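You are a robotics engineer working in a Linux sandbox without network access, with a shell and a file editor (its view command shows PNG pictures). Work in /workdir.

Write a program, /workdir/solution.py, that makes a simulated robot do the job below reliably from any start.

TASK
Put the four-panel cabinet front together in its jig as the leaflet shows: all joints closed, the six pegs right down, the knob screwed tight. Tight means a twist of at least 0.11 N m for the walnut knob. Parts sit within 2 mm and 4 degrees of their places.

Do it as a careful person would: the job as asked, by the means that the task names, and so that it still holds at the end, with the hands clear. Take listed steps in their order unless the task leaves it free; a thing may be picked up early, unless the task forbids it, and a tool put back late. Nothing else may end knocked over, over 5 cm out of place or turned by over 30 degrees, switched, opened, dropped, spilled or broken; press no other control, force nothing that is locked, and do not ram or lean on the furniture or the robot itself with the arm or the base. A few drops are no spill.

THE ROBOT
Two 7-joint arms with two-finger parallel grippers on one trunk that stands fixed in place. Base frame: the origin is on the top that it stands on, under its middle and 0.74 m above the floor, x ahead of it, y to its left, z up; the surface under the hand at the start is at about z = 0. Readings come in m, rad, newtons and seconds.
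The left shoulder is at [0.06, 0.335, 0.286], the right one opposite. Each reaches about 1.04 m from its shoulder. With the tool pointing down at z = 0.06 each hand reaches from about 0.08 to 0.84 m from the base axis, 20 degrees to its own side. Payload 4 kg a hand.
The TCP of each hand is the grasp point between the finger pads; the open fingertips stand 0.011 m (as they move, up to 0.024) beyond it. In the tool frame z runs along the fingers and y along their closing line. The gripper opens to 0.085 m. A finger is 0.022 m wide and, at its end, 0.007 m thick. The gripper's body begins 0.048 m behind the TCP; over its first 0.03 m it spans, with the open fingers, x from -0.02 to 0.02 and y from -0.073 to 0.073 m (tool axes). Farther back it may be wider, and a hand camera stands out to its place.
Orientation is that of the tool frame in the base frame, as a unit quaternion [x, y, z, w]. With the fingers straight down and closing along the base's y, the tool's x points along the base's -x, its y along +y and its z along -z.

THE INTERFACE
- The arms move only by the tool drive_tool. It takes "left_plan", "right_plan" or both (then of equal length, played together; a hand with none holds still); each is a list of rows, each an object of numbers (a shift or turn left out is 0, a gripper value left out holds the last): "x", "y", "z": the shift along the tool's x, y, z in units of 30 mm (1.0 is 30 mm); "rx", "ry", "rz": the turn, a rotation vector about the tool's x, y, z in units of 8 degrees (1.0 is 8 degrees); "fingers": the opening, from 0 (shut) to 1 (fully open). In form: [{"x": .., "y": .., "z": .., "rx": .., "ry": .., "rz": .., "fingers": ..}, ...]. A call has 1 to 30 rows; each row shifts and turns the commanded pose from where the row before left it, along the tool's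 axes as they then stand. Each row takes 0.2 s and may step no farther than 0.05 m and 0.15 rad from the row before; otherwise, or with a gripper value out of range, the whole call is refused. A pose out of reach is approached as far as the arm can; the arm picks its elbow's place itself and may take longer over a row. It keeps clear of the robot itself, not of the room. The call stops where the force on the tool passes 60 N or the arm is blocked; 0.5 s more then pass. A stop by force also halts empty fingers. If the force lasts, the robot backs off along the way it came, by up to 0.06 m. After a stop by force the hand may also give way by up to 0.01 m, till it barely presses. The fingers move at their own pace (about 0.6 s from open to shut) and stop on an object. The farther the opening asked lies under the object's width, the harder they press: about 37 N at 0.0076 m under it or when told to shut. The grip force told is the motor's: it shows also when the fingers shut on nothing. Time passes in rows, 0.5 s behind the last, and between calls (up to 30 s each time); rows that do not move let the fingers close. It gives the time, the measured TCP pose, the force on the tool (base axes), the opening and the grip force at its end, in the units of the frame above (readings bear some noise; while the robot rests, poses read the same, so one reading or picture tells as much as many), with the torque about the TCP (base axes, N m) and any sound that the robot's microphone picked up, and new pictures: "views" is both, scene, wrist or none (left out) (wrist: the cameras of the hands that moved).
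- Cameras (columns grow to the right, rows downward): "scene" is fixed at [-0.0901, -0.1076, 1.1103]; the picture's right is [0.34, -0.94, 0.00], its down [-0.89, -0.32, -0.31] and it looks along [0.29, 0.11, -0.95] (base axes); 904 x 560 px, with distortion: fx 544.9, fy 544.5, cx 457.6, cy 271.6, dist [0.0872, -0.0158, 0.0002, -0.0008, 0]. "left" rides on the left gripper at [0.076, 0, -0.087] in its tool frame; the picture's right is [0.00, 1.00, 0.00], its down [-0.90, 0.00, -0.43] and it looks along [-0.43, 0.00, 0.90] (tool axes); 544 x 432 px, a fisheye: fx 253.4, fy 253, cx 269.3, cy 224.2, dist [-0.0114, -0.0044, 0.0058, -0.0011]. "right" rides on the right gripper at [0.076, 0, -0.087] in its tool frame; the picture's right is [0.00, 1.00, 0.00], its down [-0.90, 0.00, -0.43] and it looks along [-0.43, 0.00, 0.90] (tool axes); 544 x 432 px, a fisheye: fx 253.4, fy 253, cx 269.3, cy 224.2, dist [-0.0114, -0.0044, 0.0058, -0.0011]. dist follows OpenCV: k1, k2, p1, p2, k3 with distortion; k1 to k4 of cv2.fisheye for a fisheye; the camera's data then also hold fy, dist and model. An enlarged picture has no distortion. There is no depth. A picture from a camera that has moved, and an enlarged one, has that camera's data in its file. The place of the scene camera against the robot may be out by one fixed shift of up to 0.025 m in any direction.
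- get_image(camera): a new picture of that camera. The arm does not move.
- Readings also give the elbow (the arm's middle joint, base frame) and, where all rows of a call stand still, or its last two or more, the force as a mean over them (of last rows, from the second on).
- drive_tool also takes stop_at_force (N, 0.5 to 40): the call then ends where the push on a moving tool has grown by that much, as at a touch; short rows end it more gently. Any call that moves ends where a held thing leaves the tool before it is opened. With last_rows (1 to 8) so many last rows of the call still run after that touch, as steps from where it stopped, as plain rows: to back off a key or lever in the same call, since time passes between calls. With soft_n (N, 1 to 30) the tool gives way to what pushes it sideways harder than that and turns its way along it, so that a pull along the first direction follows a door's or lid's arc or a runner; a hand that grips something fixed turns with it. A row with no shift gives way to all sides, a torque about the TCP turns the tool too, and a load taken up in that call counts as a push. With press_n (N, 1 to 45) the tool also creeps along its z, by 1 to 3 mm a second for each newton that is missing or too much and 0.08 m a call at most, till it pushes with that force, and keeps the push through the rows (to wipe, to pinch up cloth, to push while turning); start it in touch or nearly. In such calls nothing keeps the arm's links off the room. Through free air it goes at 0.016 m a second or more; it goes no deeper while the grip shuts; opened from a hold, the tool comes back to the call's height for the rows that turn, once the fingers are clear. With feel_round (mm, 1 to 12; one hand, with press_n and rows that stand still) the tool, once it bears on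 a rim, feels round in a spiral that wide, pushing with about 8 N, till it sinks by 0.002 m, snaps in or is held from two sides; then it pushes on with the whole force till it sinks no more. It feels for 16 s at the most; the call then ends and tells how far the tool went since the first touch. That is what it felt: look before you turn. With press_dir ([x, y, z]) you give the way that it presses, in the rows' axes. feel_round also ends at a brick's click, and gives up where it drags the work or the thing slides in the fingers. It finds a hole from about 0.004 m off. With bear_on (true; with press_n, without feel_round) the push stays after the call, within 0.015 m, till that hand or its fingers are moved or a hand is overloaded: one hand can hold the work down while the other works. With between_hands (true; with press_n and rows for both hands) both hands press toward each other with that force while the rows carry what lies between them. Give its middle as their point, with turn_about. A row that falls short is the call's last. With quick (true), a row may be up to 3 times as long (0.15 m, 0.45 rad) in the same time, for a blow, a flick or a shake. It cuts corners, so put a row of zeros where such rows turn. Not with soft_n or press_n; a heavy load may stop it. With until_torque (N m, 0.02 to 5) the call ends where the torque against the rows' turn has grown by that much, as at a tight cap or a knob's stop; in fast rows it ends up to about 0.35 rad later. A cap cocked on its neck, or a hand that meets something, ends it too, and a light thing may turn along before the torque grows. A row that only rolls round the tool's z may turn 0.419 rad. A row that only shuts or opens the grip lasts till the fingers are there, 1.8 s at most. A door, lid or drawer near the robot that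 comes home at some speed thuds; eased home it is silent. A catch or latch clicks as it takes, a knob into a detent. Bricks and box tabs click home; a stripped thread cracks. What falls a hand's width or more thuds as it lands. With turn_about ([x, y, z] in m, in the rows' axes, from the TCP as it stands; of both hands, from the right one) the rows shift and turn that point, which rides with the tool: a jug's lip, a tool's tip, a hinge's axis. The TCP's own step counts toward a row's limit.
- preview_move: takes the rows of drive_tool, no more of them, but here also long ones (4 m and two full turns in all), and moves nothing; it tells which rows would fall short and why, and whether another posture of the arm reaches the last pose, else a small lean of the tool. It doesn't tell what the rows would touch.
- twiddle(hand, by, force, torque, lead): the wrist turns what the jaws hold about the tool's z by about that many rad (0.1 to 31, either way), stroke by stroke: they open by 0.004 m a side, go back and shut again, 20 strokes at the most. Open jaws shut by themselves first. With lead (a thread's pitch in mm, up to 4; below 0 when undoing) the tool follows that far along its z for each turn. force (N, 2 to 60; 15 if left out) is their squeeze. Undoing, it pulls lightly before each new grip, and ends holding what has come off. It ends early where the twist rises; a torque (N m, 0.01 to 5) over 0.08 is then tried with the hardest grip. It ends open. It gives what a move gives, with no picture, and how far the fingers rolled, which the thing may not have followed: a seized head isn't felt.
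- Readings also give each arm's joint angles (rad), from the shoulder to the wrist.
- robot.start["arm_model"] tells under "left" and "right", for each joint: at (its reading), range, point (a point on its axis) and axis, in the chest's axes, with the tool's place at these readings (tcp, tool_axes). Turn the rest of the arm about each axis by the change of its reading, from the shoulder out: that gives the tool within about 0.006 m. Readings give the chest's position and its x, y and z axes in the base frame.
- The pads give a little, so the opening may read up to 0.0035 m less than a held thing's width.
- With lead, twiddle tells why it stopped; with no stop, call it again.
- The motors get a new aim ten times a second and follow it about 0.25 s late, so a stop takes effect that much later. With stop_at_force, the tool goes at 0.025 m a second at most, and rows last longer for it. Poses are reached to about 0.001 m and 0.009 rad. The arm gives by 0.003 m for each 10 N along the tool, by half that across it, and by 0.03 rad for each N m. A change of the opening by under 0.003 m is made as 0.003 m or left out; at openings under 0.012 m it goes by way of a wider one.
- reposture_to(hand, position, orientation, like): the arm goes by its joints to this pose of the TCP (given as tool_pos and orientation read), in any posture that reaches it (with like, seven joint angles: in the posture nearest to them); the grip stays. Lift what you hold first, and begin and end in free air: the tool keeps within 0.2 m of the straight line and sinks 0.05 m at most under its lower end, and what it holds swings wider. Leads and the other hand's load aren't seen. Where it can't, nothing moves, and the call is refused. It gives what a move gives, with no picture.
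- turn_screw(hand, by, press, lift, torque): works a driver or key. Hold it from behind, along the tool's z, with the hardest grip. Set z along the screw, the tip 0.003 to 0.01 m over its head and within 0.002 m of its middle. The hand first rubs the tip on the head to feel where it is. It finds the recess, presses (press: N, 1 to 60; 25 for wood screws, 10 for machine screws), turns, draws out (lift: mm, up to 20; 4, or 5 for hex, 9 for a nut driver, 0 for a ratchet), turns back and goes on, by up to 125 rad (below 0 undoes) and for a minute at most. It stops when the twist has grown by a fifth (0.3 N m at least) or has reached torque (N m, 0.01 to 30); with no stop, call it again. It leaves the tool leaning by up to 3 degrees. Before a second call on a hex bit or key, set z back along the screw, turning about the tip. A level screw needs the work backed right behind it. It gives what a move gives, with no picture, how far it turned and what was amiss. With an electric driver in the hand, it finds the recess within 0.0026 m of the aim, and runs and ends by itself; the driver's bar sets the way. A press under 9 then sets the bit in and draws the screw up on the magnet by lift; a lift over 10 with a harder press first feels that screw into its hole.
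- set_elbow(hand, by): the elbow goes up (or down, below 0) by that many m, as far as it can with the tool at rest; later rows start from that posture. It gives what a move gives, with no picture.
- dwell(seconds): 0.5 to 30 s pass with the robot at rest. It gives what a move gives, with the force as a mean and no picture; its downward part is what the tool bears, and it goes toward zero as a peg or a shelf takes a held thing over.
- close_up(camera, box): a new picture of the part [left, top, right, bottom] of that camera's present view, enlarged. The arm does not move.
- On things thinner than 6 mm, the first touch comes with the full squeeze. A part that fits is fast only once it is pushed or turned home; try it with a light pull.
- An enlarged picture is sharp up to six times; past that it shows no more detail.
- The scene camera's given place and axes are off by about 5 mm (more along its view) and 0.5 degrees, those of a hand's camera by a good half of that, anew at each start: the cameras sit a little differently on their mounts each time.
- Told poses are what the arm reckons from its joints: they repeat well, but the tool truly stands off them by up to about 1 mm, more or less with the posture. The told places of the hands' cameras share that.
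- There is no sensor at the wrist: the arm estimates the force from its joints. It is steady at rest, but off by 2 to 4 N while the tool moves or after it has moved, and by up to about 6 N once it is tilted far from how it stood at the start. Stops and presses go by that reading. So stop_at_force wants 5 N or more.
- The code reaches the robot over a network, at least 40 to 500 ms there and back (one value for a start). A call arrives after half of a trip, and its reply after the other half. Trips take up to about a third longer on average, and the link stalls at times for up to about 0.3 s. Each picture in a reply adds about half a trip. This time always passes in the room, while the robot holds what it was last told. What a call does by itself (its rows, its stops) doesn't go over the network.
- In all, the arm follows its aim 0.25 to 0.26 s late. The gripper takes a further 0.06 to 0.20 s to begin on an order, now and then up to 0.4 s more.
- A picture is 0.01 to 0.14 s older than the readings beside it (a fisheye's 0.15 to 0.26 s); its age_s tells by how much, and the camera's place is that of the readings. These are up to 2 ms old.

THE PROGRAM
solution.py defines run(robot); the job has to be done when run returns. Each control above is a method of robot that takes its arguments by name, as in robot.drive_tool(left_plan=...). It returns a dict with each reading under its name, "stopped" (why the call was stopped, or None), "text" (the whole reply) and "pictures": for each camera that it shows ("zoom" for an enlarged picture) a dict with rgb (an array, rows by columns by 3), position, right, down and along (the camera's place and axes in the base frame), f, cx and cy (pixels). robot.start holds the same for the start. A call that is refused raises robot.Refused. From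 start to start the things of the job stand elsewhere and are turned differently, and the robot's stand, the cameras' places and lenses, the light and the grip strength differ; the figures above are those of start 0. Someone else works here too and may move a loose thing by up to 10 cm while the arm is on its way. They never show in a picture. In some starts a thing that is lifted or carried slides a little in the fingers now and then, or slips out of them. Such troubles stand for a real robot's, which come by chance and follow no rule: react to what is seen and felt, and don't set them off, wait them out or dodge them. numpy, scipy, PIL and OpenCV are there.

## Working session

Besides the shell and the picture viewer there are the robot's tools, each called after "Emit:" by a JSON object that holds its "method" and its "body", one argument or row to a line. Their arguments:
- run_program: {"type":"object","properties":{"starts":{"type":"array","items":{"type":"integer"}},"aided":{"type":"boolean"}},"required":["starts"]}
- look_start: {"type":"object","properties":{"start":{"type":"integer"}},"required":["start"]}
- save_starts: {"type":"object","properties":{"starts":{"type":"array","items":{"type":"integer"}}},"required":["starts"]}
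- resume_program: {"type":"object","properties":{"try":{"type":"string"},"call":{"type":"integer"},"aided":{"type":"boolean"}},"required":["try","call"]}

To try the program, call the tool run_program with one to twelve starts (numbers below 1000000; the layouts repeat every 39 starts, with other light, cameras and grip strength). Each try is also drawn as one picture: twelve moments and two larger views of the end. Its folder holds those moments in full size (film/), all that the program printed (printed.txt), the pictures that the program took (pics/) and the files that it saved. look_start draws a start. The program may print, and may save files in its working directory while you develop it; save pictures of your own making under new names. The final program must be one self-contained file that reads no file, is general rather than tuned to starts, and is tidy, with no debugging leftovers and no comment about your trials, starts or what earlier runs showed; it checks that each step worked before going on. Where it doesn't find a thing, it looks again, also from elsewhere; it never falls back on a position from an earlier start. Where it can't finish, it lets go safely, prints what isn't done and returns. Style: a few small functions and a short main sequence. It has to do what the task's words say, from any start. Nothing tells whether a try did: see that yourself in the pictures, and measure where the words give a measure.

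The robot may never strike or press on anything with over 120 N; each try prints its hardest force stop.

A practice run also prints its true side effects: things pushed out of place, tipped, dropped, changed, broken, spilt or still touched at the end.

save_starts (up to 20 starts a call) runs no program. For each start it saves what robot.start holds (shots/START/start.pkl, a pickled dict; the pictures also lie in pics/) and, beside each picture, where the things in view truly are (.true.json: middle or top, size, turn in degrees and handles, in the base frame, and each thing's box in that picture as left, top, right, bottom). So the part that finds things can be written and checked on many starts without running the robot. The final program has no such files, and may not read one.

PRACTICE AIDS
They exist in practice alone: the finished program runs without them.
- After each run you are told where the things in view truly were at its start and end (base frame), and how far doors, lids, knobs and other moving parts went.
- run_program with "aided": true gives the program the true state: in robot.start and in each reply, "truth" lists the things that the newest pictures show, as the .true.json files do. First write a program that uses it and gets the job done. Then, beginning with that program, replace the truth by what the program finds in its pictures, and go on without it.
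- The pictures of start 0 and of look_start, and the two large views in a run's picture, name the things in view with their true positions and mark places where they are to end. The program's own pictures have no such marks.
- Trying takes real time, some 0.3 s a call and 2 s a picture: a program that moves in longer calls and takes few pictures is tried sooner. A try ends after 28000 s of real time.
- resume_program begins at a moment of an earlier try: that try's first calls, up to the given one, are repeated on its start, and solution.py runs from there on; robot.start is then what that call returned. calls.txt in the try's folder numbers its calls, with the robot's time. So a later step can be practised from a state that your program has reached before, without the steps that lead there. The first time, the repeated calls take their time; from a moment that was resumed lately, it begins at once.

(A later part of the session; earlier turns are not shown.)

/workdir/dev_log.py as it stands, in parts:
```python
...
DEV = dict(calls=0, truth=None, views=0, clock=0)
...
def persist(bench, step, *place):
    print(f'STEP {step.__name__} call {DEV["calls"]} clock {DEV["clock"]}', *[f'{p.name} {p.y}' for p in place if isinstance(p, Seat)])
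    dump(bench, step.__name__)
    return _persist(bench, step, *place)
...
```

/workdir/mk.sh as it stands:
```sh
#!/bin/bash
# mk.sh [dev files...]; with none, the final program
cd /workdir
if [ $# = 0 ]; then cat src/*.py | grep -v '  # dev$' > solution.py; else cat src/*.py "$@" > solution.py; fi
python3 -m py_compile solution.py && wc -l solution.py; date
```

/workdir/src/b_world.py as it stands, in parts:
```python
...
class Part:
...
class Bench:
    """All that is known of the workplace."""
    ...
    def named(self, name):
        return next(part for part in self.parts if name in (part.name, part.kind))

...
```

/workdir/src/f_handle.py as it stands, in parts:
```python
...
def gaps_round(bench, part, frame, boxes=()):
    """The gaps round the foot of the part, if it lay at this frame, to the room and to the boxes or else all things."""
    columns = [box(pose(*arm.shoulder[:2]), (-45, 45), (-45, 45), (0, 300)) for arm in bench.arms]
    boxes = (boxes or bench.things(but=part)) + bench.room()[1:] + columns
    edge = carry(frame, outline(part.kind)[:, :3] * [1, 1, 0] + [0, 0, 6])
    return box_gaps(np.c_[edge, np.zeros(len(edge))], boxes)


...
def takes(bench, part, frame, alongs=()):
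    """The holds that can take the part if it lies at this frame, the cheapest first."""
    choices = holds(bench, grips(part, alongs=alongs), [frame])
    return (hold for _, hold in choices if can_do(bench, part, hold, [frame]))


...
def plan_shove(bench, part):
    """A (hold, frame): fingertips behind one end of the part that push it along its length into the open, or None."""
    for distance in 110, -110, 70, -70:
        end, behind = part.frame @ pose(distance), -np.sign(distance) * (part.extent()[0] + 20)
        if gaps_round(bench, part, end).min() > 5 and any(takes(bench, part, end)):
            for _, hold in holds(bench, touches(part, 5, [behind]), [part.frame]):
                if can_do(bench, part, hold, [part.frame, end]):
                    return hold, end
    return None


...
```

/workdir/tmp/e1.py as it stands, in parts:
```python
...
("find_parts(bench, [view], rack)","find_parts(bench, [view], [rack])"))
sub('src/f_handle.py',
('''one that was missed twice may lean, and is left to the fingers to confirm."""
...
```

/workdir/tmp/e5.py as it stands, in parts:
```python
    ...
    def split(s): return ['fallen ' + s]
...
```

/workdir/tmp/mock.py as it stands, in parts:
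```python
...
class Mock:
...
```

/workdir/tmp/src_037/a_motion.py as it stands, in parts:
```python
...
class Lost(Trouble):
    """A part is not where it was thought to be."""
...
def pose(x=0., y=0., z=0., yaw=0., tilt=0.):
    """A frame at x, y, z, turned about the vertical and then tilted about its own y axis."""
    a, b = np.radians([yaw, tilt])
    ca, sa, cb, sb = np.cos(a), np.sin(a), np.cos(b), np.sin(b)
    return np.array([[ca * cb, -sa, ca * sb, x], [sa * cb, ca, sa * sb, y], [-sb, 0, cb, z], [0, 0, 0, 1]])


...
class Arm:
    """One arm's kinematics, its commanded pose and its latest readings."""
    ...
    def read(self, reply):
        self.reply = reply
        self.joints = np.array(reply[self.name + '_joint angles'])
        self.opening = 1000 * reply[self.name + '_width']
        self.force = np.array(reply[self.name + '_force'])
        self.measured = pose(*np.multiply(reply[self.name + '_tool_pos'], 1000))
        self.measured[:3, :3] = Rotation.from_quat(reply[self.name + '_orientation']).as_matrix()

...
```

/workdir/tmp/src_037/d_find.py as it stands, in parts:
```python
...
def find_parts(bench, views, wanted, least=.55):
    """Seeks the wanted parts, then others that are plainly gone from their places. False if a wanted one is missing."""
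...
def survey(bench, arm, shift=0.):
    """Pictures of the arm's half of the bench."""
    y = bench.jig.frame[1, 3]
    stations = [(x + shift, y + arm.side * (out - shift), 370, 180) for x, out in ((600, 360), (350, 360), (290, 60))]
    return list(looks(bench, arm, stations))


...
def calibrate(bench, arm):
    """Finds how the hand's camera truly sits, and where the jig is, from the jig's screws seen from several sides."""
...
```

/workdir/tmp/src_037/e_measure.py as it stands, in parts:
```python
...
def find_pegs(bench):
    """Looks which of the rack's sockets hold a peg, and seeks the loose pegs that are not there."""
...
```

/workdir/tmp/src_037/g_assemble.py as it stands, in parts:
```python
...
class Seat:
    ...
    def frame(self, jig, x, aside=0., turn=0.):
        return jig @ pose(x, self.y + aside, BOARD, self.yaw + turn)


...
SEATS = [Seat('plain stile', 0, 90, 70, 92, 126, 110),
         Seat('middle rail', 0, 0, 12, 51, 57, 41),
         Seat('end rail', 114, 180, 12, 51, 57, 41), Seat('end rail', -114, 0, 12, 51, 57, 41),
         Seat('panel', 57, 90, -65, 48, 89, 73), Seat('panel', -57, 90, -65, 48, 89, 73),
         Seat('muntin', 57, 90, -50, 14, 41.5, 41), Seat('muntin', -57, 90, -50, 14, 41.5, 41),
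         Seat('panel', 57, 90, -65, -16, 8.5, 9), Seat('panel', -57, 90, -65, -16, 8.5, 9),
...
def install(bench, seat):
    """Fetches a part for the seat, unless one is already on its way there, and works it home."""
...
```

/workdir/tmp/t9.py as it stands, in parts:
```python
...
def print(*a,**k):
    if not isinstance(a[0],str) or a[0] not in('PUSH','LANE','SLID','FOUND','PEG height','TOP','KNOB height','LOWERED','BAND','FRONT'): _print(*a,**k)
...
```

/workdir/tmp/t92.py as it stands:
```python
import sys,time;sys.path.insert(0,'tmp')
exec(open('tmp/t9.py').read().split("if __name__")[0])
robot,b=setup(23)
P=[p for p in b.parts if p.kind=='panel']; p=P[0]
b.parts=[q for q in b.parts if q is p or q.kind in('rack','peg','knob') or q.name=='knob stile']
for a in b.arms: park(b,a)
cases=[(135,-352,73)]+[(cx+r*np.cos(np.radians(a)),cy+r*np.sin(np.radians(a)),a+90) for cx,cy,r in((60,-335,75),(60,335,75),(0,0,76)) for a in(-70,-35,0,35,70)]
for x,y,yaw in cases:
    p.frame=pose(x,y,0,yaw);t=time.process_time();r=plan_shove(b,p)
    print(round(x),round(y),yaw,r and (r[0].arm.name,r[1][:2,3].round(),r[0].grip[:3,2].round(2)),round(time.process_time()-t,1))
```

```bash
cd /workdir && ls runs | tail -15; ls runs/037_start1037 | head; cat runs/037_start1037/printed.txt | head -40; sed -n 255,330p runs/037_start1037/calls.txt | cut -c1-200; cat tmp/mkres.py; cat tmp/t9.py | head -60
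```

```text
036_start1033
036_start1034
036_start1035
037_start1034
037_start1036
037_start1037
037_start1038
037_start1039
037_start1040
037_start1041
037_start1042
037_start1043
037_start1044
037_start1045
037_start1046
calls.txt
film
film.png
pics
printed.txt
solution.py
the panel slipped out of the fingers; trying again
the panel had to be drawn clear; trying again
the panel had to be drawn clear; trying again
the panel had to be drawn clear; trying again
the panel had to be drawn clear; trying again
the panel had to be drawn clear; trying again
the panel had to be drawn clear; trying again
the panel had to be drawn clear; trying again
the panel had to be drawn clear; trying again
the panel had to be drawn clear; trying again
the panel had to be drawn clear; trying again
Not done, because the panel had to be drawn clear. Not fitted: knob stile, panel, knob, peg, peg, peg, peg, peg, peg.
255 512.3 s close_up
256 514.3 s drive_tool
257 516.1 s drive_tool
258 517.6 s drive_tool
259 523.1 s drive_tool
260 524.2 s drive_tool
261 527.8 s drive_tool
262 529.9 s drive_tool
263 531.8 s drive_tool
264 533.4 s drive_tool
265 535.2 s drive_tool
266 537.8 s drive_tool
267 539.5 s drive_tool
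268 539.6 s close_up
269 543.2 s reposture_to
270 553.4 s reposture_to
271 570.1 s reposture_to
272 571.1 s drive_tool
273 571.3 s close_up
274 573.0 s drive_tool
275 574.8 s drive_tool
276 576.5 s drive_tool
277 578.9 s drive_tool
278 580.3 s dwell
279 581.6 s dwell
280 586.4 s reposture_to
281 591.2 s reposture_to
282 592.5 s dwell
283 597.3 s reposture_to
284 599.9 s reposture_to
285 602.2 s drive_tool
286 604.7 s drive_tool
287 604.9 s get_image
288 620.4 s reposture_to
289 621.2 s drive_tool
290 621.3 s close_up
291 621.6 s get_image
292 640.2 s reposture_to
293 641.0 s drive_tool
294 641.2 s close_up
295 643.0 s drive_tool
296 646.8 s drive_tool
297 651.5 s drive_tool
298 653.5 s drive_tool
299 655.7 s drive_tool
300 655.9 s get_image
301 666.7 s reposture_to
302 667.6 s drive_tool
303 667.7 s close_up
304 668.0 s get_image
305 682.1 s drive_tool
306 682.3 s close_up
307 684.1 s drive_tool
308 687.9 s drive_tool
309 692.8 s drive_tool
310 694.7 s drive_tool
311 697.0 s drive_tool
312 697.1 s get_image
313 707.0 s reposture_to
314 707.8 s drive_tool
315 707.9 s close_up
316 708.2 s get_image
317 723.7 s drive_tool
318 723.8 s close_up
319 725.6 s drive_tool
320 729.5 s drive_tool
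321 734.3 s drive_tool
322 736.2 s drive_tool
323 738.5 s drive_tool
324 738.6 s get_image
325 748.6 s reposture_to
326 749.4 s drive_tool
327 749.6 s close_up
328 749.9 s get_image
329 765.1 s drive_tool
330 765.2 s close_up
"""mkres.py run state_call 'python code using bench' -> dev_r.py"""
import sys,base64
st=base64.b64encode(open(f'runs/{sys.argv[1]}/state_{sys.argv[2]}.pkl','rb').read()).decode()
open('dev_r.py','w').write(f'''
import base64
def _run(robot):
    st = pickle.loads(base64.b64decode({st!r}))
    robot.start = dict(robot.start, pictures={{n: dict(l, rgb=np.zeros(l['rgb'], np.uint8)) for n, l in st['lens'].items()}})
    arms = []
    for d in st['arms']:
        a = Arm.__new__(Arm); a.__dict__.update(d); a.robot = robot; a.read(robot.start); a.aim = a.measured; arms.append(a)
    bench = Bench(robot, arms, Part('jig', st['jig']), st['leaflet'], [Part(**p) for p in st['parts']])
    for p in bench.parts:
        if p.fitted and p.name == 'knob stile': p.seat = SEATS[-1]
    DEV['calls'] = st['calls']
    try:
        {sys.argv[3]}
        print('The cabinet front is together.')
    except Trouble as e: print('Not done', e)
''')
import sys;sys.path.insert(0,'tmp');from mock import *
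load(globals());exec(open('src/z_main.py').read())
import os,traceback
VERB=0
J=pickle.load(open('tmp/jigs.pkl','rb'))
measure=lambda *a,**k:True
look=lambda *a,**k:1
find_hole=lambda v,p,*a:(p,1)
find_stud=lambda v,p:(p,1)
short_of_home=lambda b,a,p,s:setattr(p,'frame',s.frame(b.jig.frame,s.home)) or 0
def progress(b,p,f=progress): return f(b,p) if f(b,p)>-999 else (p.seat.home if p.seat and p.kind=='rail' and abs((inv(b.jig.frame)@p.frame)[:2,3]-(51,p.seat.y)).max()<2 else -np.inf)
def take(part,hold):
    come_down(part,hold);hold.arm.set_fingers(width_of(part))
_print=print
def print(*a,**k):
    if not isinstance(a[0],str) or a[0] not in('PUSH','LANE','SLID','FOUND','PEG height','TOP','KNOB height','LOWERED','BAND','FRONT'): _print(*a,**k)
_pd=plan_detour;ND=[]
def plan_detour(b,p,*a):
    ND.append(p.kind);return _pd(b,p,*a)
_press=press_down
def press_down(b,p,f):
    try: _press(b,p,f)
    except Lost: pass
    return 0
def tw(s,**k): s.clock+=190;return dict(s.reply(),stopped='rose to the torque')
Mock.twiddle=tw
def persist(b,step,*a):
    try: return step(b,*a)
    except Lost as e:
        if 'drawn' not in str(e): raise
        print('  nudged to',e.part.frame[:2,3]);return step(b,*a)
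def setup(s):
    robot=Mock(s,globals());bench=Bench(robot,[Arm(robot,n) for n in('left','right')])
    bench.jig=Part('jig',J[s]);bench.leaflet=J[s,'L']
    for a in bench.arms:a.jig=J[s]
    if os.path.exists(f'tmp/lay/{s}.pkl'):
        st=pickle.load(open(f'tmp/lay/{s}.pkl','rb'));bench.parts=[Part(**p) for p in st['parts']];bench.leaflet=st['leaflet'];return robot,bench
    T=true_parts(s,globals())
    for p in T: p.name={'double-grooved rail':'middle rail'}.get(p.name,p.name) if p.kind in('stile','rail') else ''
    for p in T:
        if p.kind=='stile': p.frame=p.frame@pose(yaw=180)
    P=np.array([p.frame[:3,3] for p in T if p.kind=='peg']);u=np.linalg.svd(P-P.mean(0))[2][0];u*=np.sign(u[1]);t=P@u;a=P[np.argmax(t)]
    rack=Part('rack',pose(*(a-87.5*u)[:2],0,np.degrees(np.arctan2(u[1],u[0]))))
    bench.parts=[p for p in T if p.kind!='peg']+[rack]+[Part('peg',rack.frame@pose(x,0,8)) for x in np.arange(-87.5,88,35)]
    k=Part('knob',pose());bench.parts.append(k);k.frame=next(f for f in free_spots(bench,k) if f[1,3]<J[s][1,3]-350 and f[0,3]>330)
    return robot,bench
if __name__=='__main__':
  for s in map(int,sys.argv[1:]) if sys.argv[1:] else range(39):
    t=time.time();robot,bench=setup(s);ND.clear()
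    try:
        park(bench,bench.arms[0]);park(bench,bench.arms[1])
        for p in bench.parts:
            if p.kind=='stile': f=p.frame;look=lambda *a,**k:View.__new__(View);View.colours=lambda s,p:np.zeros((3,1));stile_marks(bench,p);p.frame=f
        assemble(bench)
    except Trouble as e: print('   FAIL',e,[f.name for f in traceback.extract_tb(e.__traceback__)],sum(p.fitted for p in bench.parts))
    print(s,J[s][:2,3].round(),'clock',round(robot.clock),'calls',robot.calls,'rep',robot.rep,round(robot.reptime),'detours',ND,'cpu',round(time.time()-t,1),flush=True)
```

Emit:
{"method": "save_starts", "body": {
  "starts": [1037]
}}

```text
shots/1037: start.pkl, pics/000_scene.true.json, pics/000_right.true.json, pics/000_left.true.json
```

```bash
cd /workdir && python3 - <<'E'
import re
p='src/f_handle.py';s=open(p).read()
old="        if gaps_round(bench, part, end).min() > 5 and any(takes(bench, part, end)):\n"
new="        if end[0, 3] > 80 and gaps_round(bench, part, end).min() > 5 and any(takes(bench, part, end)):\n"
assert old in s
open(p,'w').write(s.replace(old,new))
E
python3 tmp/t92.py; cat tmp/mock.py | head -30; ls runs/037_start1037/pics | tail -70 | head -20
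```

```text
135 -352 73 ('right', array([ 167., -247.]), array([ 0.  ,  0.64, -0.77])) 0.3
86 -405 20 None 1.8
121 -378 55 ('right', array([ 185., -288.]), array([-0.39,  0.68, -0.62])) 1.0
135 -335 90 ('right', array([ 135., -225.]), array([ 0.  ,  0.64, -0.77])) 0.4
121 -292 125 ('right', array([ 162., -349.]), array([ 0.  ,  0.64, -0.77])) 2.4
86 -265 160 ('right', array([ 189., -302.]), array([ 0.  ,  0.64, -0.77])) 1.7
86 265 20 ('left', array([189., 302.]), array([ 0.  ,  0.64, -0.77])) 1.6
121 292 55 ('left', array([185., 382.]), array([ 0.  ,  0.64, -0.77])) 2.1
135 335 90 ('left', array([135., 445.]), array([ 0.  ,  0.64, -0.77])) 1.7
121 378 125 ('left', array([185., 288.]), array([ 0.  ,  0.64, -0.77])) 0.3
86 405 160 ('left', array([189., 368.]), array([ 0.  ,  0.64, -0.77])) 0.3
26 -71 20 ('left', array([129., -34.]), array([ 0.21,  0.37, -0.91])) 0.1
62 -44 55 ('left', array([125.,  47.]), array([ 0.  ,  0.79, -0.62])) 0.9
76 0 90 None 0.0
62 44 125 ('right', array([125., -47.]), array([ 0.  ,  0.79, -0.62])) 0.9
26 71 160 None 0.6
"""kinematic mock robot"""
import pickle,sys,glob,time
import numpy as np
class Mock:
    class Refused(Exception): pass
    def __init__(s,start,G):
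        s.G=G;s.start=pickle.load(open(f'/workdir/shots/{start}/start.pkl','rb'));s.clock=0;s.rep=0;s.reptime=0;s.calls=0;s.pics=0
        s.arms={n:G['Arm'](s,n) for n in('left','right')}
        for a in s.arms.values(): a.limits=a.limits+a.MARGINS[:,None]*[-1,1]
    def reply(s):
        r=dict(stopped=None,text='',clock=s.clock,pictures={});s.calls+=1
        for n,a in s.arms.items():
            r[n+'_joint angles']=list(a.joints);r[n+'_width']=a.opening/1000;r[n+'_force']=[0,0,0];r[n+'_tool_pos']=a.aim[:3,3]/1000
            r[n+'_orientation']=s.G['Rotation'].from_matrix(a.aim[:3,:3]).as_quat()
        return r
    def drive_tool(s,**k):
        for n,a in s.arms.items():
            rows=k.get(n+'_plan',[]);assert len(rows)<=30
            for r in rows:
                sh=np.array([r.get(c,0) for c in'xyz'])*30;tu=np.radians([r.get('r'+c,0)*8 for c in'xyz'])
                assert np.linalg.norm(sh)<=50 and np.linalg.norm(tu)<=.15,(sh,tu)
                a.aim=a.aim@s.G['rigid'](sh,tu);q=a.solve(a.joints,a.aim);assert q is not None,(n,a.joints);a.joints=q
                s.clock+=max(.2,np.linalg.norm(sh)/25*('stop_at_force' in k))
                if 'fingers' in r: a.opening=85*r['fingers']
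        s.clock+=.8
        return s.reply()
    def reposture_to(s,hand,position,orientation,like):
        a=s.arms[hand];dt=np.abs(a.joints-like).max()/.25+1;s.clock+=dt;s.rep+=1;s.reptime+=dt
        if s.G.get('VERB'): print('   reposture',hand,a.joints.round(2),np.round(like,2))
        a.joints=np.array(like);a.aim=s.G['pose'](*np.multiply(position,1000));a.aim[:3,:3]=s.G['Rotation'].from_quat(orientation).as_matrix()
363_zoom.json
363_zoom.png
364_right.json
364_right.png
367_zoom.json
367_zoom.png
373_right.json
373_right.png
376_zoom.json
376_zoom.png
377_right.json
377_right.png
380_zoom.json
380_zoom.png
386_right.json
386_right.png
389_zoom.json
389_zoom.png
390_right.json
390_right.png
```

```bash
cd /workdir && cat > tmp/mkres2.py <<'E'
import sys,pickle,base64,glob
sys.path.insert(0,'tmp')
G={}
exec(''.join(open(f).read() for f in sorted(glob.glob('src/*.py'))),G)
from mock import Mock
r=Mock(1037,G);b=G['Bench'](r,[G['Arm'](r,n) for n in('left','right')])
v=[G['View'](b,a,r.start['pictures'][a.name]) for a in b.arms]
b.jig=G['find_jig'](b,v);L=G['find_leaflet'](b,v);print(b.jig.frame[:3,3],L[:3,3])
st=dict(jig=b.jig.frame,leaflet=L,extra={k:r.start[k] for k in('arm_model','chest position','chest axes')},
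 lens={n:{k:(x if k!='rgb' else x.shape) for k,x in r.start['pictures'][n].items()} for n in('left','right')})
s=base64.b64encode(pickle.dumps(st)).decode()
open('dev_r.py','w').write(f'''
import base64
def _run(robot):
    st = pickle.loads(base64.b64decode({s!r}))
    robot.start = dict(robot.start, **st['extra'], pictures={{n: dict(l, rgb=np.zeros(l['rgb'], np.uint8)) for n, l in st['lens'].items()}})
    bench = Bench(robot, [Arm(robot, n) for n in ('left', 'right')], Part('jig', st['jig']), st['leaflet'])
    DEV['calls'] = 286
    try:
        views = []
        for arm in bench.arms[::-1]:
            views += survey(bench, arm)
            calibrate(bench, arm)
        for view in views:
            view.camera = view.tool @ view.arm.mount
        bench.parts = [Part(s.name.split()[-1], s.frame(bench.jig.frame, s.home), s.name if ' ' in s.name else '', s, True) for s in SEATS[:9]]
        loose = [Part(k) for k in ('stile', 'rack', 'knob')]
        panel = Part('panel', pose(135, -352, 0, 73))
        bench.parts += loose + [panel]
        print('FIND', find_parts(bench, views, loose), [p.frame[:3, 3] for p in loose])
        bench.parts += [Part('peg', bench.named('rack').frame) for _ in range(6)]
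        find_pegs(bench)
        first = [1]
        def step(bench, seat):
            if first: first.pop(); raise Lost(panel, 'slipped (harness)')
            install(bench, seat)
        persist(bench, step, SEATS[9])
        persist(bench, install, SEATS[10])
        print('done')
    except Trouble as e: print('Not done', e)
''')
E
python3 tmp/mkres2.py && ./mk.sh dev_log.py dev_r.py
```

```text
[315.   0.   0.] [541.   0.   7.]
1955 solution.py
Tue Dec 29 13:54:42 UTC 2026
```

Emit:
{"method": "resume_program", "body": {
  "try": "037_start1037",
  "call": 286
}}

```text
start 1037: the program ran to its end; ended at 873 s after 128 calls; force stops 0; side effects: none; picture: runs/039_start1037/film.png
truly, at the start (base frame, m): plain stile middle [0.37, 0.207, 0.01], turned -6.0 degrees; knob stile middle [0.397, 0.285, 0.014], turned 1.0 degrees; end rail middle [0.225, 0.413, 0.01], turned -8.0 degrees; double-grooved rail middle [0.651, 0.356, 0.01], turned -52.0 degrees; end rail middle [0.375, 0.487, 0.01], turned 58.0 degrees; muntin bar middle [0.408, -0.265, 0.01], turned -93.0 degrees; raised panel middle [0.343, -0.24, 0.01], turned -81.0 degrees; raised panel middle [0.162, -0.236, 0.01], turned -121.0 degrees; muntin bar middle [0.534, -0.477, 0.01], turned 155.0 degrees; raised panel middle [0.333, -0.366, 0.01], turned -103.0 degrees; raised panel middle [0.206, -0.37, 0.01], turned -94.0 degrees; draw peg middle [0.484, -0.229, 0.029], turned -89.0 degrees; draw peg middle [0.485, -0.264, 0.029], turned -89.0 degrees; draw peg middle [0.485, -0.299, 0.029], turned -89.0 degrees; draw peg middle [0.486, -0.334, 0.029], turned -89.0 degrees; draw peg middle [0.487, -0.369, 0.029], turned -89.0 degrees
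truly, at the end (base frame, m): plain stile middle [0.422, 0.002, 0.022], turned -90.0 degrees; knob stile middle [0.285, 0.002, 0.026], turned 90.0 degrees; end rail middle [0.353, -0.112, 0.022], turned 90.0 degrees; double-grooved rail middle [0.353, 0.002, 0.022], turned -90.0 degrees; end rail middle [0.354, 0.116, 0.022], turned -90.0 degrees; muntin bar middle [0.354, 0.059, 0.022], turned -90.0 degrees; raised panel middle [0.386, 0.059, 0.022], turned -90.0 degrees; raised panel middle [0.322, 0.059, 0.022], turned -90.0 degrees; muntin bar middle [0.354, -0.055, 0.022], turned -90.0 degrees; raised panel middle [0.386, -0.055, 0.022], turned -90.0 degrees; raised panel middle [0.321, -0.055, 0.022], turned -90.0 degrees; draw peg middle [0.484, -0.229, 0.029], turned -89.0 degrees; draw peg middle [0.485, -0.264, 0.029], turned -89.0 degrees; draw peg middle [0.485, -0.299, 0.029], turned -89.0 degrees; draw peg middle [0.486, -0.334, 0.029], turned -89.0 degrees; draw peg middle [0.487, -0.369, 0.029], turned -89.0 degrees
```

```bash
cd /workdir && grep -n -v '^  VIEW' runs/039_start1037/printed.txt | cut -c1-210 | sed -n 28,135p
```

```text
50:  MEASURE v21 peg  True moved [-2.7  1.7] 0.0 jig [ 174.89 -334.38] 90.1 
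51:  MEASURE v21 peg  True moved [-3.2  1.7] 0.0 jig [ 174.34 -299.38] 90.1 
52:  MEASURE v21 peg  True moved [-3.8  1.2] 0.0 jig [ 173.69 -264.88] 90.1 
53:  MEASURE v21 peg  True moved [-4.5  1. ] 0.0 jig [ 172.94 -230.08] 90.1 
54:STEP step call 332 clock 677.5 panel -57
55:the panel slipped (harness); trying again
56:   333  684.0 r move      travel    n18 to [ 215.1 -300.   253. ] err [ 0.5  -0.59  0.7 ] [ 3. -1. -2.] dq 0.02 w 85.2 F [ 0.5  0.1 -0.1] 
58:   335  699.2 r REPOSTURE [-0.15 -0.33 -0.21  2.29 -0.08  1.18 -2.12] -> [-0.8  -0.    0.    2.37  0.    0.78  2.37] got [-0.68 -0.01  0.12  2.37  0.    0.78  2.37] 
59:   336  700.0 r move      travel    n 1 to [ 214.1 -486.8  173. ] err [ 1.15  0.19 -0.5 ] [1. 4. 0.] dq 0.00 w 85.2 F [ 0.4  0.7 -0.6] 
61:  MEASURE v23 panel  True moved [ 0.04 -1.98] 0.0 jig [-137.32 -369.03] 132.1 
62:FACE 0.7511928
63:   338  704.3 r move      park      n16 to [ 380.  -419.2  400. ] err [-1.4   0.66  0.3 ] [-1. -3. -2.] dq 0.02 w 85.2 F [ 0.4 -0.2 -1.4] 
64:   339  708.0 l move      travel    n15 to [360.9 351.  173. ] err [ 0.4  -1.09  1.2 ] [-4. -2.  3.] dq 0.01 w 85.2 F [-0.2  0.5 -1.4] 
66:  MEASURE v24 stile  True moved [-1.3  -0.27] -1.5 jig [ 85.39 284.02] 0.6 
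67:   341  715.3 l move      park      n14 to [380. 560. 400.] err [0.8 0.2 0.3] [0. 2. 2.] dq 0.01 w 85.2 F [-2.1  0.6 -2. ] 
68:   342  718.2 r move      travel    n11 to [ 227.2 -385.2  127.6] err [0.14 0.05 0.33] [-2. -2.  3.] dq 0.01 w 85.2 F [ 0.1  1.1 -0.8] 
70:  MEASURE v25 panel  True moved [0.78 1.38] 0.0 jig [-136.54 -367.65] 132.1 
71:   344  720.3 r fingers 0.0 err [ 0.58 -0.47  0.2 ] w 0.0 F [ 0.1  1.1 -0.7] 
72:   345  725.5 r feel      drag      n22 to [ 182.7 -369.2   37.9] err [ 0.89 -0.13  6.01] [-3. -4.  1.] dq 0.02 w 0.0 F [ 0.1 -0.2  1.4] stopped in row 22 (right hand): the force on the tool change
73:   346  727.2 r drag      plan_fetc n 5 to [ 208.6 -369.3   43.9] err [-1.2 -0.2 -0.3] [4. 8. 1.] dq 0.01 w 0.0 F [ 0.2 -0.4 13. ] 
74:   347  729.1 r let_go    drag      n 4 to [ 252.9 -384.1  126.1] err [ 0.29  0.21 -3.29] [-1. -4. -2.] dq 0.02 w 85.2 F [-0.1 -0.2 -1. ] 
75:the panel had to be drawn clear; trying again
76:   348  732.4 r move      travel    n13 to [ 199.  -291.8  253. ] err [-1.04 -0.02 -1.3 ] [ 1. -7. -1.] dq 0.01 w 85.2 F [ 1.6 -1.  -1.6] 
78:   350  746.7 r REPOSTURE [-0.16 -0.38 -0.25  2.31 -0.1   1.19 -1.61] -> [-0.53 -0.04  0.    2.4   0.    0.78  2.63] got [-0.45 -0.04  0.08  2.41  0.01  0.78  2.62] 
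79:   351  747.6 r move      travel    n 1 to [ 236.1 -432.   173. ] err [0.6  0.49 0.9 ] [-2.  1.  2.] dq 0.01 w 85.2 F [ 0.1  0.5 -1.2] 
81:  MEASURE v27 panel  True moved [ 0.95 -2.1 ] -0.2 jig [-112.4  -369.11] 131.8 
82:FACE 0.5834594
83:   353  753.3 r move      travel    n23 to [ 244.2 -418.8  119.8] err [ 0.02  0.68 -0.07] [ 1.  1. -3.] dq 0.06 w 85.2 F [ 0.7 -0.6 -1.2] 
85:  MEASURE v28 panel  True moved [ 0.25 -0.98] 0.3 jig [-112.15 -370.09] 132.1 
86:   355  754.7 r come_down take      n 2 to [ 223.7 -396.3   52.7] err [-0.43  0.12 -0.1 ] [ 0.  3. -4.] dq 0.01 w 62.4 F [ 1.2 -0.3 -0.1] 
87:   356  756.6 r feel      come_down n 6 to [ 223.7 -396.3   26.7] err [ 0.07  0.12 -0.3 ] [ 0.  3. -4.] dq 0.00 w 62.4 F [ 0.7 -0.4  0.2] 
88:   357  758.3 r fingers 0.0 err [ 0.07 -0.18 -0.1 ] w 52.8 F [ 0.5 -1.1  0.6] 
89:   358  760.0 r go        bring     n 5 to [ 244.7 -419.6  119.8] err [-0.36 -0.04  0.23] [ 3. -3. -3.] dq 0.01 w 0.0 F [ 0.6  0.2 -1.9] stopped in row 5 (right hand): the held thing left the tool;
90:   359  762.2 r let_go    clear_han n 4 to [ 265.  -443.1  213.1] err [-0.19 -0.14  0.24] [ 1. -2. -3.] dq 0.01 w 85.2 F [0.3 0.8 0.2] 
91:the panel slipped out of the fingers; trying again
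92:   360  763.9 r move      travel    n 5 to [ 178.3 -381.5  253. ] err [-0.51 -0.    0.4 ] [ 3. -3.  2.] dq 0.02 w 85.2 F [ 0.5 -0.1  0.4] 
94:   362  768.2 r move      travel    n12 to [ 278.1 -330.   173. ] err [ 0.5   0.11 -0.2 ] [-4.  2.  2.] dq 0.02 w 85.2 F [-0.2 -0.4 -0.6] 
96:  MEASURE v30 panel  True moved [ 0.72 -0.03] -1.2 jig [ -70.59 -396.97] 102.8 
97:FACE 0.53444743
98:   364  772.3 r move      park      n14 to [ 380.  -419.2  400. ] err [-0.4  -0.14  0.2 ] [-1.  1. -2.] dq 0.02 w 85.2 F [ 0.2  1.4 -1.9] 
99:   366  782.3 l move      travel    n39 to [ 236.4 -376.9  124.2] err [-1.08  0.97 -0.89] [5. 3. 2.] dq 0.03 w 85.2 F [-2.2 -0.9 -0.8] 
101:  MEASURE v31 panel  True moved [-2.93 -2.  ] 0.0 jig [ -73.52 -398.97] 102.8 
102:   368  783.8 l come_down take      n 2 to [ 236.9 -393.9   51.8] err [ 0.25 -0.23  0.39] [ 3.  2. -5.] dq 0.01 w 62.4 F [-1.7 -0.2 -0.9] 
103:   369  786.4 l feel      come_down n 6 to [ 236.9 -393.9   25.8] err [-0.05 -0.63  0.39] [-4. -5.  3.] dq 0.01 w 62.4 F [ 0.5 -1.7  0. ] 
104:   370  788.1 l fingers 0.0 err [ 0.25 -0.63 -0.11] w 52.8 F [ 0.7 -2.   0. ] 
105:   371  789.9 l go        bring     n 5 to [ 233.5 -378.9  124.2] err [ 0.15 -0.33  0.31] [-4. -5.  4.] dq 0.01 w 52.8 F [-0.5  0.2 -1.1] 
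106:   372  792.5 l move      travel    n 9 to [246.8 -36.4 136.2] err [ 0.36 -0.17 -0.29] [-5.  4. -5.] dq 0.03 w 52.8 F [-1.  -1.3 -1.7] 
107:   373  793.9 l go        set_down  n 4 to [246.8 -51.8  59.8] err [ 0.58  0.01 -1.31] [-3.  5. -5.] dq 0.02 w 52.8 F [-1.2 -0.1 -2. ] 
108:   374  795.6 l feel      set_down  n 5 to [246.8 -51.8  37.8] err [ 0.18 -0.19 -0.21] [-2. -2. -1.] dq 0.00 w 52.8 F [-0.4 -0.9 -1.2] 
109:   375  797.7 l let_go    set_down  n 4 to [246.8 -36.4 136.2] err [0.26 0.13 0.01] [-3. -3. -1.] dq 0.01 w 85.2 F [-1.2 -0.9 -1.8] 
110:   376  799.2 l move      travel    n 4 to [246.8 -56.1 136. ] err [ 0.28  0.47 -0.77] [-0. -6.  3.] dq 0.01 w 85.2 F [-0.9 -0.2 -2.8] 
112:  MEASURE v32 panel  True moved [ 0.4  -0.01] -0.4 jig [-64.6  -57.01] 89.6 
113:   378  800.7 l come_down take      n 2 to [247.2 -56.1  62. ] err [-0.02 -0.43 -0.17] [4. 1. 2.] dq 0.01 w 62.4 F [ 0.4  1.1 -1.4] 
114:   379  802.6 l feel      come_down n 6 to [247.2 -56.1  36. ] err [ 0.48 -0.23  0.23] [ 4.  1. -1.] dq 0.01 w 62.4 F [-2.2 -0.4 -1.4] 
115:   380  804.4 l fingers 0.0 err [ 0.18 -0.03  0.03] w 52.3 F [-1.8 -0.4 -2. ] 
116:   381  809.5 l feel      slide_in  n22 to [256.8 -57.1  36. ] err [ 0.59 -0.02 -0.07] [-3.  0.  4.] dq 0.00 w 52.3 F [-1.3 -1.9 -2. ] 
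117:   382  811.1 l fingers 56.3 err [ 0.79 -0.12 -0.07] w 56.4 F [-1.4 -1.9 -2. ] 
118:   383  814.5 l feel      feel      n14 to [295.8 -56.1  36. ] err [ 0.68  0.44 -0.07] [-1.  1.  3.] dq 0.00 w 56.4 F [-2.9 -0.3 -1.6] 
119:   384  816.7 l let_go    slide_in  n 4 to [295.8 -56.1 136. ] err [0.68 0.44 0.33] [-3.  0.  0.] dq 0.01 w 85.2 F [-1.6  0.7 -2.1] 
120:SLID panel [-15.35 -56.59  11.93]
121:   385  818.2 l move      travel    n 4 to [250.7 -56.1 139.1] err [0.48 0.07 0.17] [-3.  0. -1.] dq 0.00 w 85.2 F [-0.2 -0.1 -1.4] 
122:   386  819.2 l come_down push_home n 2 to [250.7 -56.1  65.1] err [-0.52 -0.03 -0.53] [ 4.  1. -1.] dq 0.01 w 0.0 F [-0.5  0.9 -1.4] 
123:   387  821.1 l feel      come_down n 6 to [250.7 -56.1  39.1] err [ 0.78 -0.03 -0.33] [ 4.  1. -1.] dq 0.01 w 0.0 F [-0.6  2.2 -0.5] 
124:   388  823.9 l feel      feel      n11 to [282.6 -56.1  39.1] err [0.63 0.32 0.67] [ 4.  1. -1.] dq 0.01 w 0.0 F [-1.8  0.7 -1.9] 
125:PUSH panel reached 0.1
126:   389  825.7 l push_home close_up_ n 5 to [314.2 -56.1 139.1] err [ 0.44 -0.29  0.87] [ 1. -1.  4.] dq 0.01 w 85.2 F [-2.1  0.3 -1.8] 
128:REAR panel 27.2 0.1 36
129:STEP install call 390 clock 825.7 knob stile 0
130:   391  829.8 l move      travel    n14 to [427.7 285.  126.7] err [-0.3   0.38  0.8 ] [-2. -2. -2.] dq 0.01 w 85.2 F [-1.1 -0.1 -2. ] 
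132:  MEASURE v34 stile knob stile True moved [ 0.31 -0.6 ] -0.1 jig [ 85.7  283.42] -179.5 
133:   393  831.7 l come_down take      n 2 to [428.  284.4  52.7] err [-0.11  0.24 -0.4 ] [-4. -2.  0.] dq 0.01 w 41.5 F [-0.9 -0.5 -1.5] 
134:   394  833.5 l feel      come_down n 6 to [428.  284.4  26.7] err [ 0.29  0.24 -0.3 ] [2. 4. 0.] dq 0.01 w 41.5 F [ 0.  -0.2 -0.8] 
135:   395  835.3 l fingers 0.0 err [ 0.29  0.14 -0.3 ] w 31.9 F [-0.3  0.1 -0.8] 
136:   396  837.7 l go        bring     n 5 to [428.  284.4 126.7] err [ 0.29 -0.06 -1.3 ] [2. 4. 0.] dq 0.03 w 31.9 F [-0.2 -0.2 -3.3] 
137:   397  841.6 l move      travel    n16 to [251.9  30.9 138.7] err [-0.14 -0.03 -1.41] [ 0.  3. -1.] dq 0.01 w 31.9 F [-0.7  1.3 -2.4] 
138:   398  843.8 l go        set_down  n 4 to [251.9  30.9  60.7] err [ 0.66 -1.13  0.59] [ 0.  3. -1.] dq 0.01 w 31.9 F [ 0.  -0.6 -2.9] 
139:   399  845.4 l feel      set_down  n 5 to [251.9  30.9  38.7] err [ 0.46  0.07 -0.21] [-1.  1. -1.] dq 0.01 w 31.9 F [-1.6 -0.1 -2.3] 
140:   400  847.5 l let_go    set_down  n 4 to [251.9  30.9 138.7] err [-0.44  0.57  0.09] [-0. -3.  3.] dq 0.01 w 85.2 F [ 0.1  0.3 -1.9] 
141:   401  853.3 l move      travel    n24 to [251.8 -49.3 138.9] err [ 0.17 -0.22  0.23] [ 0. -2. -3.] dq 0.02 w 85.2 F [-0.5 -0.3 -1.7] 
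143:  MEASURE v35 stile knob stile True moved [-0.35 -0.29] -0.2 jig [-60.35  -0.29] -90.2 
144:   403  855.2 l come_down take      n 2 to [251.4 -34.2  66.5] err [-0.09  0.19 -0.38] [ 2. -1.  0.] dq 0.00 w 41.5 F [ 0.6  0.3 -1.5] 
145:   404  857.0 l feel      come_down n 6 to [251.4 -34.2  40.5] err [0.21 0.09 0.22] [ 2. -1.  0.] dq 0.00 w 41.5 F [-1.3 -0.7 -1.9] 
146:   405  858.8 l fingers 0.0 err [0.31 0.19 0.52] w 31.9 F [-1.2 -0.6 -1.8] 
147:   406  859.9 l feel      slide_in  n 2 to [254.8 -33.9  40.5] err [ 0.25 -0.1   0.31] [ 2. -1. -3.] dq 0.00 w 31.9 F [-1.8  0.6 -2.2] 
148:   407  861.1 l feel      feel      n 3 to [261.8 -33.9  40.5] err [0.15 0.11 0.41] [3. 0. 0.] dq 0.00 w 31.9 F [-0.7 -0.5 -3. ] 
149:   408  863.2 l let_go    slide_in  n 4 to [261.8 -49.3 138.9] err [ 0.27 -0.4   1.03] [-5. -3. -0.] dq 0.01 w 85.2 F [-0.7 -0.4 -1.9] 
150:SLID knob stile [-49.85   0.2   12.52]
151:   409  864.8 l move      travel    n 4 to [225.7   1.  139.1] err [-0.84  0.34  0.17] [-0. -3. -1.] dq 0.00 w 85.2 F [-0.7 -0.3 -3. ] 
152:   410  865.8 l come_down push_home n 2 to [225.7   1.   65.1] err [-0.14  0.44  0.57] [3. 3. 4.] dq 0.01 w 0.0 F [-0.2  0.7 -2.3] 
153:   411  867.7 l feel      come_down n 6 to [225.7   1.   39.1] err [-0.14  0.54 -0.23] [3. 3. 4.] dq 0.01 w 0.0 F [-0.5  0.4 -1.4] 
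154:   412  871.5 l feel      feel      n16 to [271.6   0.9  39.1] err [-15.4    0.     0.27] [ 3. 11. -4.] dq 0.02 w 0.0 F [-1.1 -0.2 -1.6] stopped in row 16 (left hand): the force on the tool changed
155:PUSH knob stile reached 0.29
156:   413  873.2 l push_home close_up_ n 5 to [286.9   0.9 139.1] err [-0.69  0.27  0.17] [ -1. -10.   4.] dq 0.02 w 85.2 F [-1.7  0.2 -3. ] 
158:REAR knob stile 52.4 1.4 33
159:done
160:END clock 873.2 calls 414 cpu 20.720101866
161:                                                                                                                                                                                                              
```

View /workdir/runs/039_start1037/film.png

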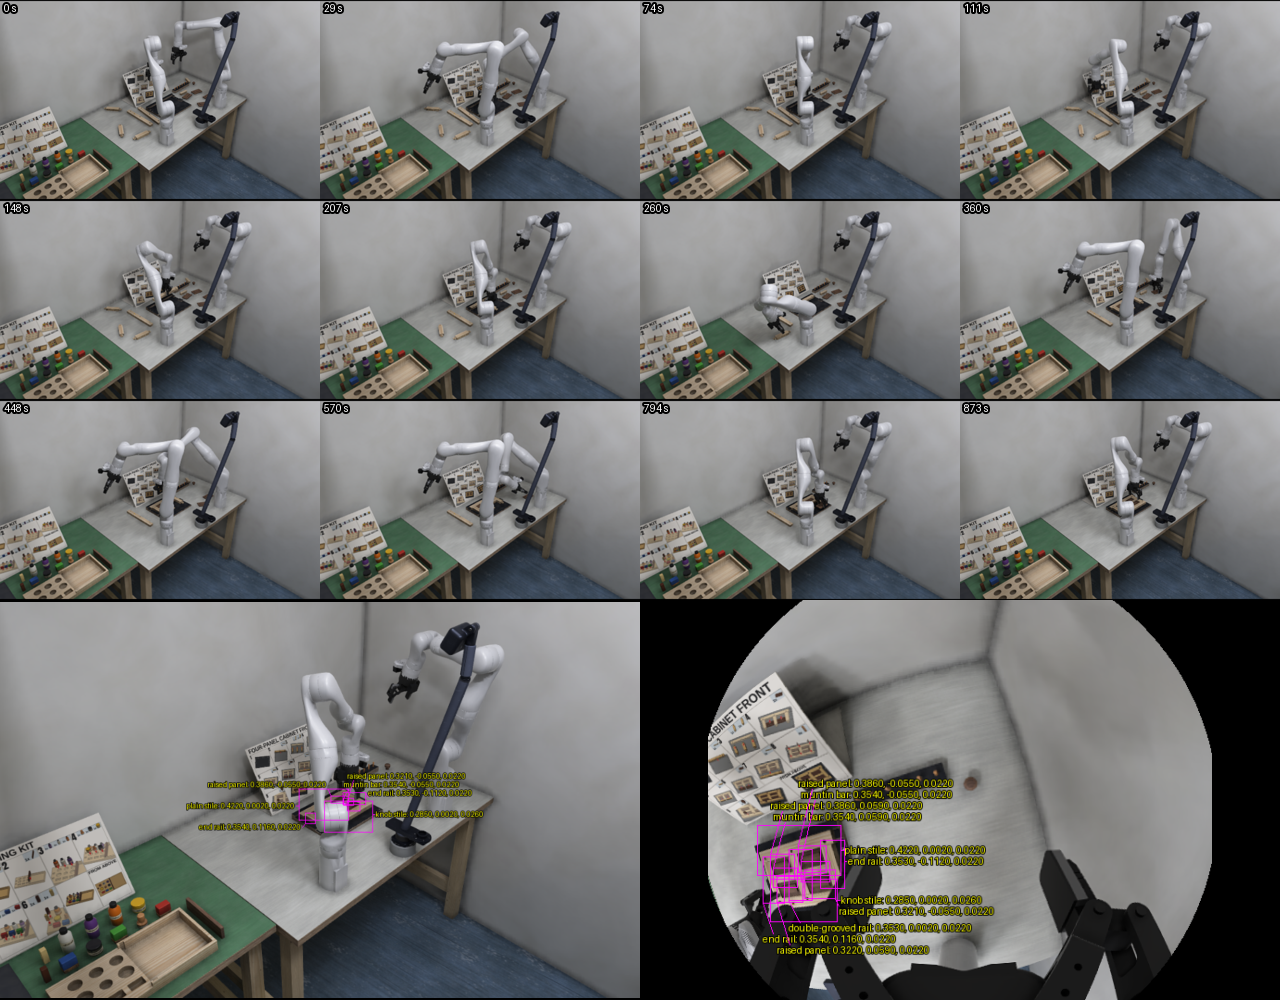

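```bash
cd /workdir && ls runs/039_start1037/pics | grep png | head -40 | tr '\n' ' '; echo; cat tmp/mont.py; sed -n 1,45p runs/039_start1037/printed.txt | cut -c1-170; sed -n 270,292p runs/039_start1037/calls.txt
```

```text
332_right.png 334_right.png 336_right.png 338_zoom.png 340_zoom.png 342_zoom.png 344_zoom.png 346_zoom.png 348_zoom.png 350_zoom.png 354_left.png 356_left.png 358_left.png 360_zoom.png 362_zoom.png 364_zoom.png 366_zoom.png 369_zoom.png 371_zoom.png 373_zoom.png 377_right.png 378_zoom.png 380_right.png 383_zoom.png 386_zoom.png 390_zoom.png 396_right.png 399_zoom.png 402_zoom.png 409_right.png 411_zoom.png 415_zoom.png 426_zoom.png 439_zoom.png 441_zoom.png 452_zoom.png 464_zoom.png 
import sys,cv2,numpy as np,glob
d='runs/'+sys.argv[2]+'/pics/'
t=[]
for n in sys.argv[3:]:
    z=cv2.imread(glob.glob(d+n.zfill(3)+'_*.png')[0]); s=min(440/z.shape[1],350/z.shape[0]); z=cv2.resize(z,None,fx=s,fy=s,interpolation=cv2.INTER_AREA)
    c=np.zeros((350,440,3),np.uint8); c[:z.shape[0],:z.shape[1]]=z; cv2.putText(c,n,(5,20),0,.6,(0,255,255),2); t.append(c)
while len(t)%4: t.append(t[0]*0)
cv2.imwrite(sys.argv[1],np.vstack([np.hstack(t[i:i+4]) for i in range(0,len(t),4)]))
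   287  608.1 r move      travel    n13 to [ 523.8 -360.   283. ] err [ 0.2  1.9 -0.1] [ 4. -0.  6.] dq 0.20 w 85.2 F [ 1.2 -0.8 -1.6] 
  VIEW 0 call 288 look/looks/survey/run
   289  610.4 r move      travel    n 6 to [ 273.8 -360.   283. ] err [-0.3 -0.   0.6] [-0. -6. -4.] dq 0.02 w 85.2 F [ 0.4  1.5 -1.5] 
  VIEW 1 call 290 look/looks/survey/run
   291  613.7 r move      travel    n 8 to [213.8 -60.  283. ] err [ 1.8 -0.7  0.4] [-0. -0. -4.] dq 0.03 w 85.2 F [-1.2  0.7  0. ] 
  VIEW 2 call 292 look/looks/survey/run
   293  618.0 r move      travel    n13 to [325.   96.2 203. ] err [-1.4  1.1 -0.3] [-0.  6.  3.] dq 0.05 w 85.2 F [ 0.2 -0.7 -1.1] 
  VIEW 3 call 294 look/looks/calibrate/run
   295  620.1 r move      travel    n 6 to [291.1  83.9 133. ] err [ 0.58  0.12 -0.3 ] [-0. -6. -0.] dq 0.01 w 85.2 F [-0.6 -0.3 -0.5] 
  VIEW 4 call 296 look/looks/calibrate/run
   297  622.2 r move      travel    n 6 to [328.8 130.  213. ] err [ 0.9 -0.3 -0.4] [ 0. -2.  2.] dq 0.01 w 85.2 F [-0.4 -1.  -1.6] 
  VIEW 5 call 298 look/looks/calibrate/run
   299  624.2 r move      travel    n 5 to [238.8  -0.  113. ] err [-0.1 -0.6  0.6] [ 2. -6.  4.] dq 0.01 w 85.2 F [ 0.7  0.5 -1.4] 
  VIEW 6 call 300 look/looks/calibrate/run
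   301  626.2 r move      travel    n 5 to [ 328.8 -130.   213. ] err [-0.8  0.   0.4] [-0. -0. -2.] dq 0.02 w 85.2 F [-0.5  0.1 -1.6] 
  VIEW 7 call 302 look/looks/calibrate/run
   303  628.3 r move      travel    n 6 to [291.1 -83.9 133. ] err [-0.32  0.68 -1.1 ] [-1. -3.  0.] dq 0.03 w 85.2 F [-0.6  0.4 -0.3] 
  VIEW 8 call 304 look/looks/calibrate/run
   305  631.0 r move      travel    n 8 to [325.  -96.2 203. ] err [ 0.3 -0.2 -0.5] [ 6.  3. -3.] dq 0.01 w 85.2 F [-0.3 -0.9  0. ] 
  VIEW 9 call 306 look/looks/calibrate/run
   307  635.4 r move      park      n17 to [ 380.  -417.4  400. ] err [-0.6   0.71  1.2 ] [ 3.  3. -4.] dq 0.03 w 85.2 F [ 0.9  1.  -2.3] 
   308  637.7 l move      travel    n 8 to [523.8 362.6 283. ] err [ 0.4   0.31 -0.5 ] [0. 2. 2.] dq 0.02 w 85.2 F [-1.7  1.1 -0.7] 
  VIEW 10 call 309 look/looks/survey/run
   310  639.9 l move      travel    n 6 to [273.8 362.6 283. ] err [0.   0.01 0.4 ] [ 2. -6. -2.] dq 0.03 w 85.2 F [-0.1 -0.2 -0.1] 
  VIEW 11 call 311 look/looks/survey/run
   312  642.9 l move      travel    n10 to [213.8  62.6 283. ] err [ 0.7  -0.29 -0.4 ] [-2.  6.  2.] dq 0.05 w 85.2 F [-0.4 -0.7 -1.1] 
  VIEW 12 call 313 look/looks/survey/run
   314  646.4 l move      travel    n13 to [322.  -93.7 203. ] err [ 1.34  0.36 -0.21] [ 1. -4.  0.] dq 0.02 w 85.2 F [-0.8  0.6 -1.5] 
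  VIEW 13 call 315 look/looks/calibrate/run
   316  648.7 l move      travel    n 7 to [288.  -81.4 133. ] err [ 0.06 -0.08 -0.21] [6. 2. 0.] dq 0.01 w 85.2 F [-0.4 -0.6 -0.5] 
  VIEW 14 call 317 look/looks/calibrate/run
   318  651.2 l move      travel    n 8 to [ 325.3 -127.8  213. ] err [0.1  0.89 0.19] [ 4. -4.  2.] dq 0.01 w 85.2 F [-2.1 -0.2 -2.6] 
  VIEW 15 call 319 look/looks/calibrate/run
   320  653.4 l move      travel    n 6 to [235.8   2.6 113. ] err [ 0.25  0.21 -0.01] [-6.  6. -2.] dq 0.01 w 85.2 F [-1.3 -0.6 -2.4] 
  VIEW 16 call 321 look/looks/calibrate/run
   322  657.5 l REPOSTURE [ 0.49  0.58 -0.82  2.02  0.59  0.79 -1.66] -> [ 0.64  0.17  0.    2.   -0.    0.97 -0.63] got [ 0.61  0.17 -0.02  2.    0.01  0.97 -0.64] 
   323  658.3 l move      travel    n 1 to [326.4 132.2 213. ] err [ 0.41 -0.51 -0.01] [ 0. -0.  2.] dq 0.00 w 85.2 F [-1.7 -0.5 -3.8] 
  VIEW 17 call 324 look/looks/calibrate/run
   325  661.0 l move      travel    n 8 to [288.3  86.3 133. ] err [-0.29 -0.04  0.29] [ 6. -2. -2.] dq 0.02 w 85.2 F [-0.4 -0.1 -1.2] 
  VIEW 18 call 326 look/looks/calibrate/run
   327  663.3 l move      travel    n 7 to [322.1  98.7 203. ] err [ 0.37 -0.04  0.69] [-1. -4. -7.] dq 0.01 w 85.2 F [-0.8  0.6 -2.6] 
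  VIEW 19 call 328 look/looks/calibrate/run
FIND True [array([399., 285.,   0.]), array([ 492., -315.,    0.]), array([ 450., -465.,    0.])]
   329  675.4 l move      park      n26 to [380. 560. 400.] err [-0.1  0.5 -1.5] [ 2.  1. -5.] dq 0.01 w 85.2 F [-2.1  0.8 -1.3] 
   330  677.5 r move      travel    n 7 to [ 415.8 -315.   173. ] err [ 0.2 -1.3 -1.5] [-6. -2.  0.] dq 0.03 w 85.2 F [-0.3 -0.2 -0.9] 
270 553.4 s reposture_to
271 570.1 s reposture_to
272 571.1 s drive_tool
273 571.3 s close_up
274 573.0 s drive_tool
275 574.8 s drive_tool
276 576.5 s drive_tool
277 578.9 s drive_tool
278 580.1 s dwell
279 581.2 s dwell
280 586.0 s reposture_to
281 590.8 s reposture_to
282 592.0 s dwell
283 596.8 s reposture_to
284 599.2 s reposture_to
285 601.5 s drive_tool
286 604.0 s drive_tool
287 608.1 s drive_tool
288 608.3 s get_image
289 610.4 s drive_tool
290 610.5 s get_image
291 613.7 s drive_tool
292 613.9 s get_image
```

```bash
cd /workdir && python3 tmp/mont.py tmp/m1.jpg 039_start1037 332 334 336 377 && ls runs/037_start1037/pics | grep png | sed -n 52,75p | tr '\n' ' '; python3 - <<'E'
import glob,os
print([os.path.basename(f) for f in sorted(glob.glob('/workdir/runs/037_start1037/pics/*.png'))][-62:-36])
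E
```

```text
257_zoom.png 259_zoom.png 268_zoom.png 282_zoom.png 284_zoom.png 295_zoom.png 309_zoom.png 315_zoom.png 333_right.png 336_zoom.png 337_right.png 341_zoom.png 347_right.png 350_zoom.png 351_right.png 354_zoom.png 360_right.png 363_zoom.png 364_right.png 367_zoom.png 373_right.png 376_zoom.png 377_right.png 380_zoom.png ['167_zoom.png', '175_zoom.png', '177_zoom.png', '187_zoom.png', '203_zoom.png', '205_zoom.png', '215_zoom.png', '231_zoom.png', '233_zoom.png', '242_zoom.png', '257_zoom.png', '259_zoom.png', '268_zoom.png', '282_zoom.png', '284_zoom.png', '295_zoom.png', '309_zoom.png', '315_zoom.png', '333_right.png', '336_zoom.png', '337_right.png', '341_zoom.png', '347_right.png', '350_zoom.png', '351_right.png', '354_zoom.png']
```

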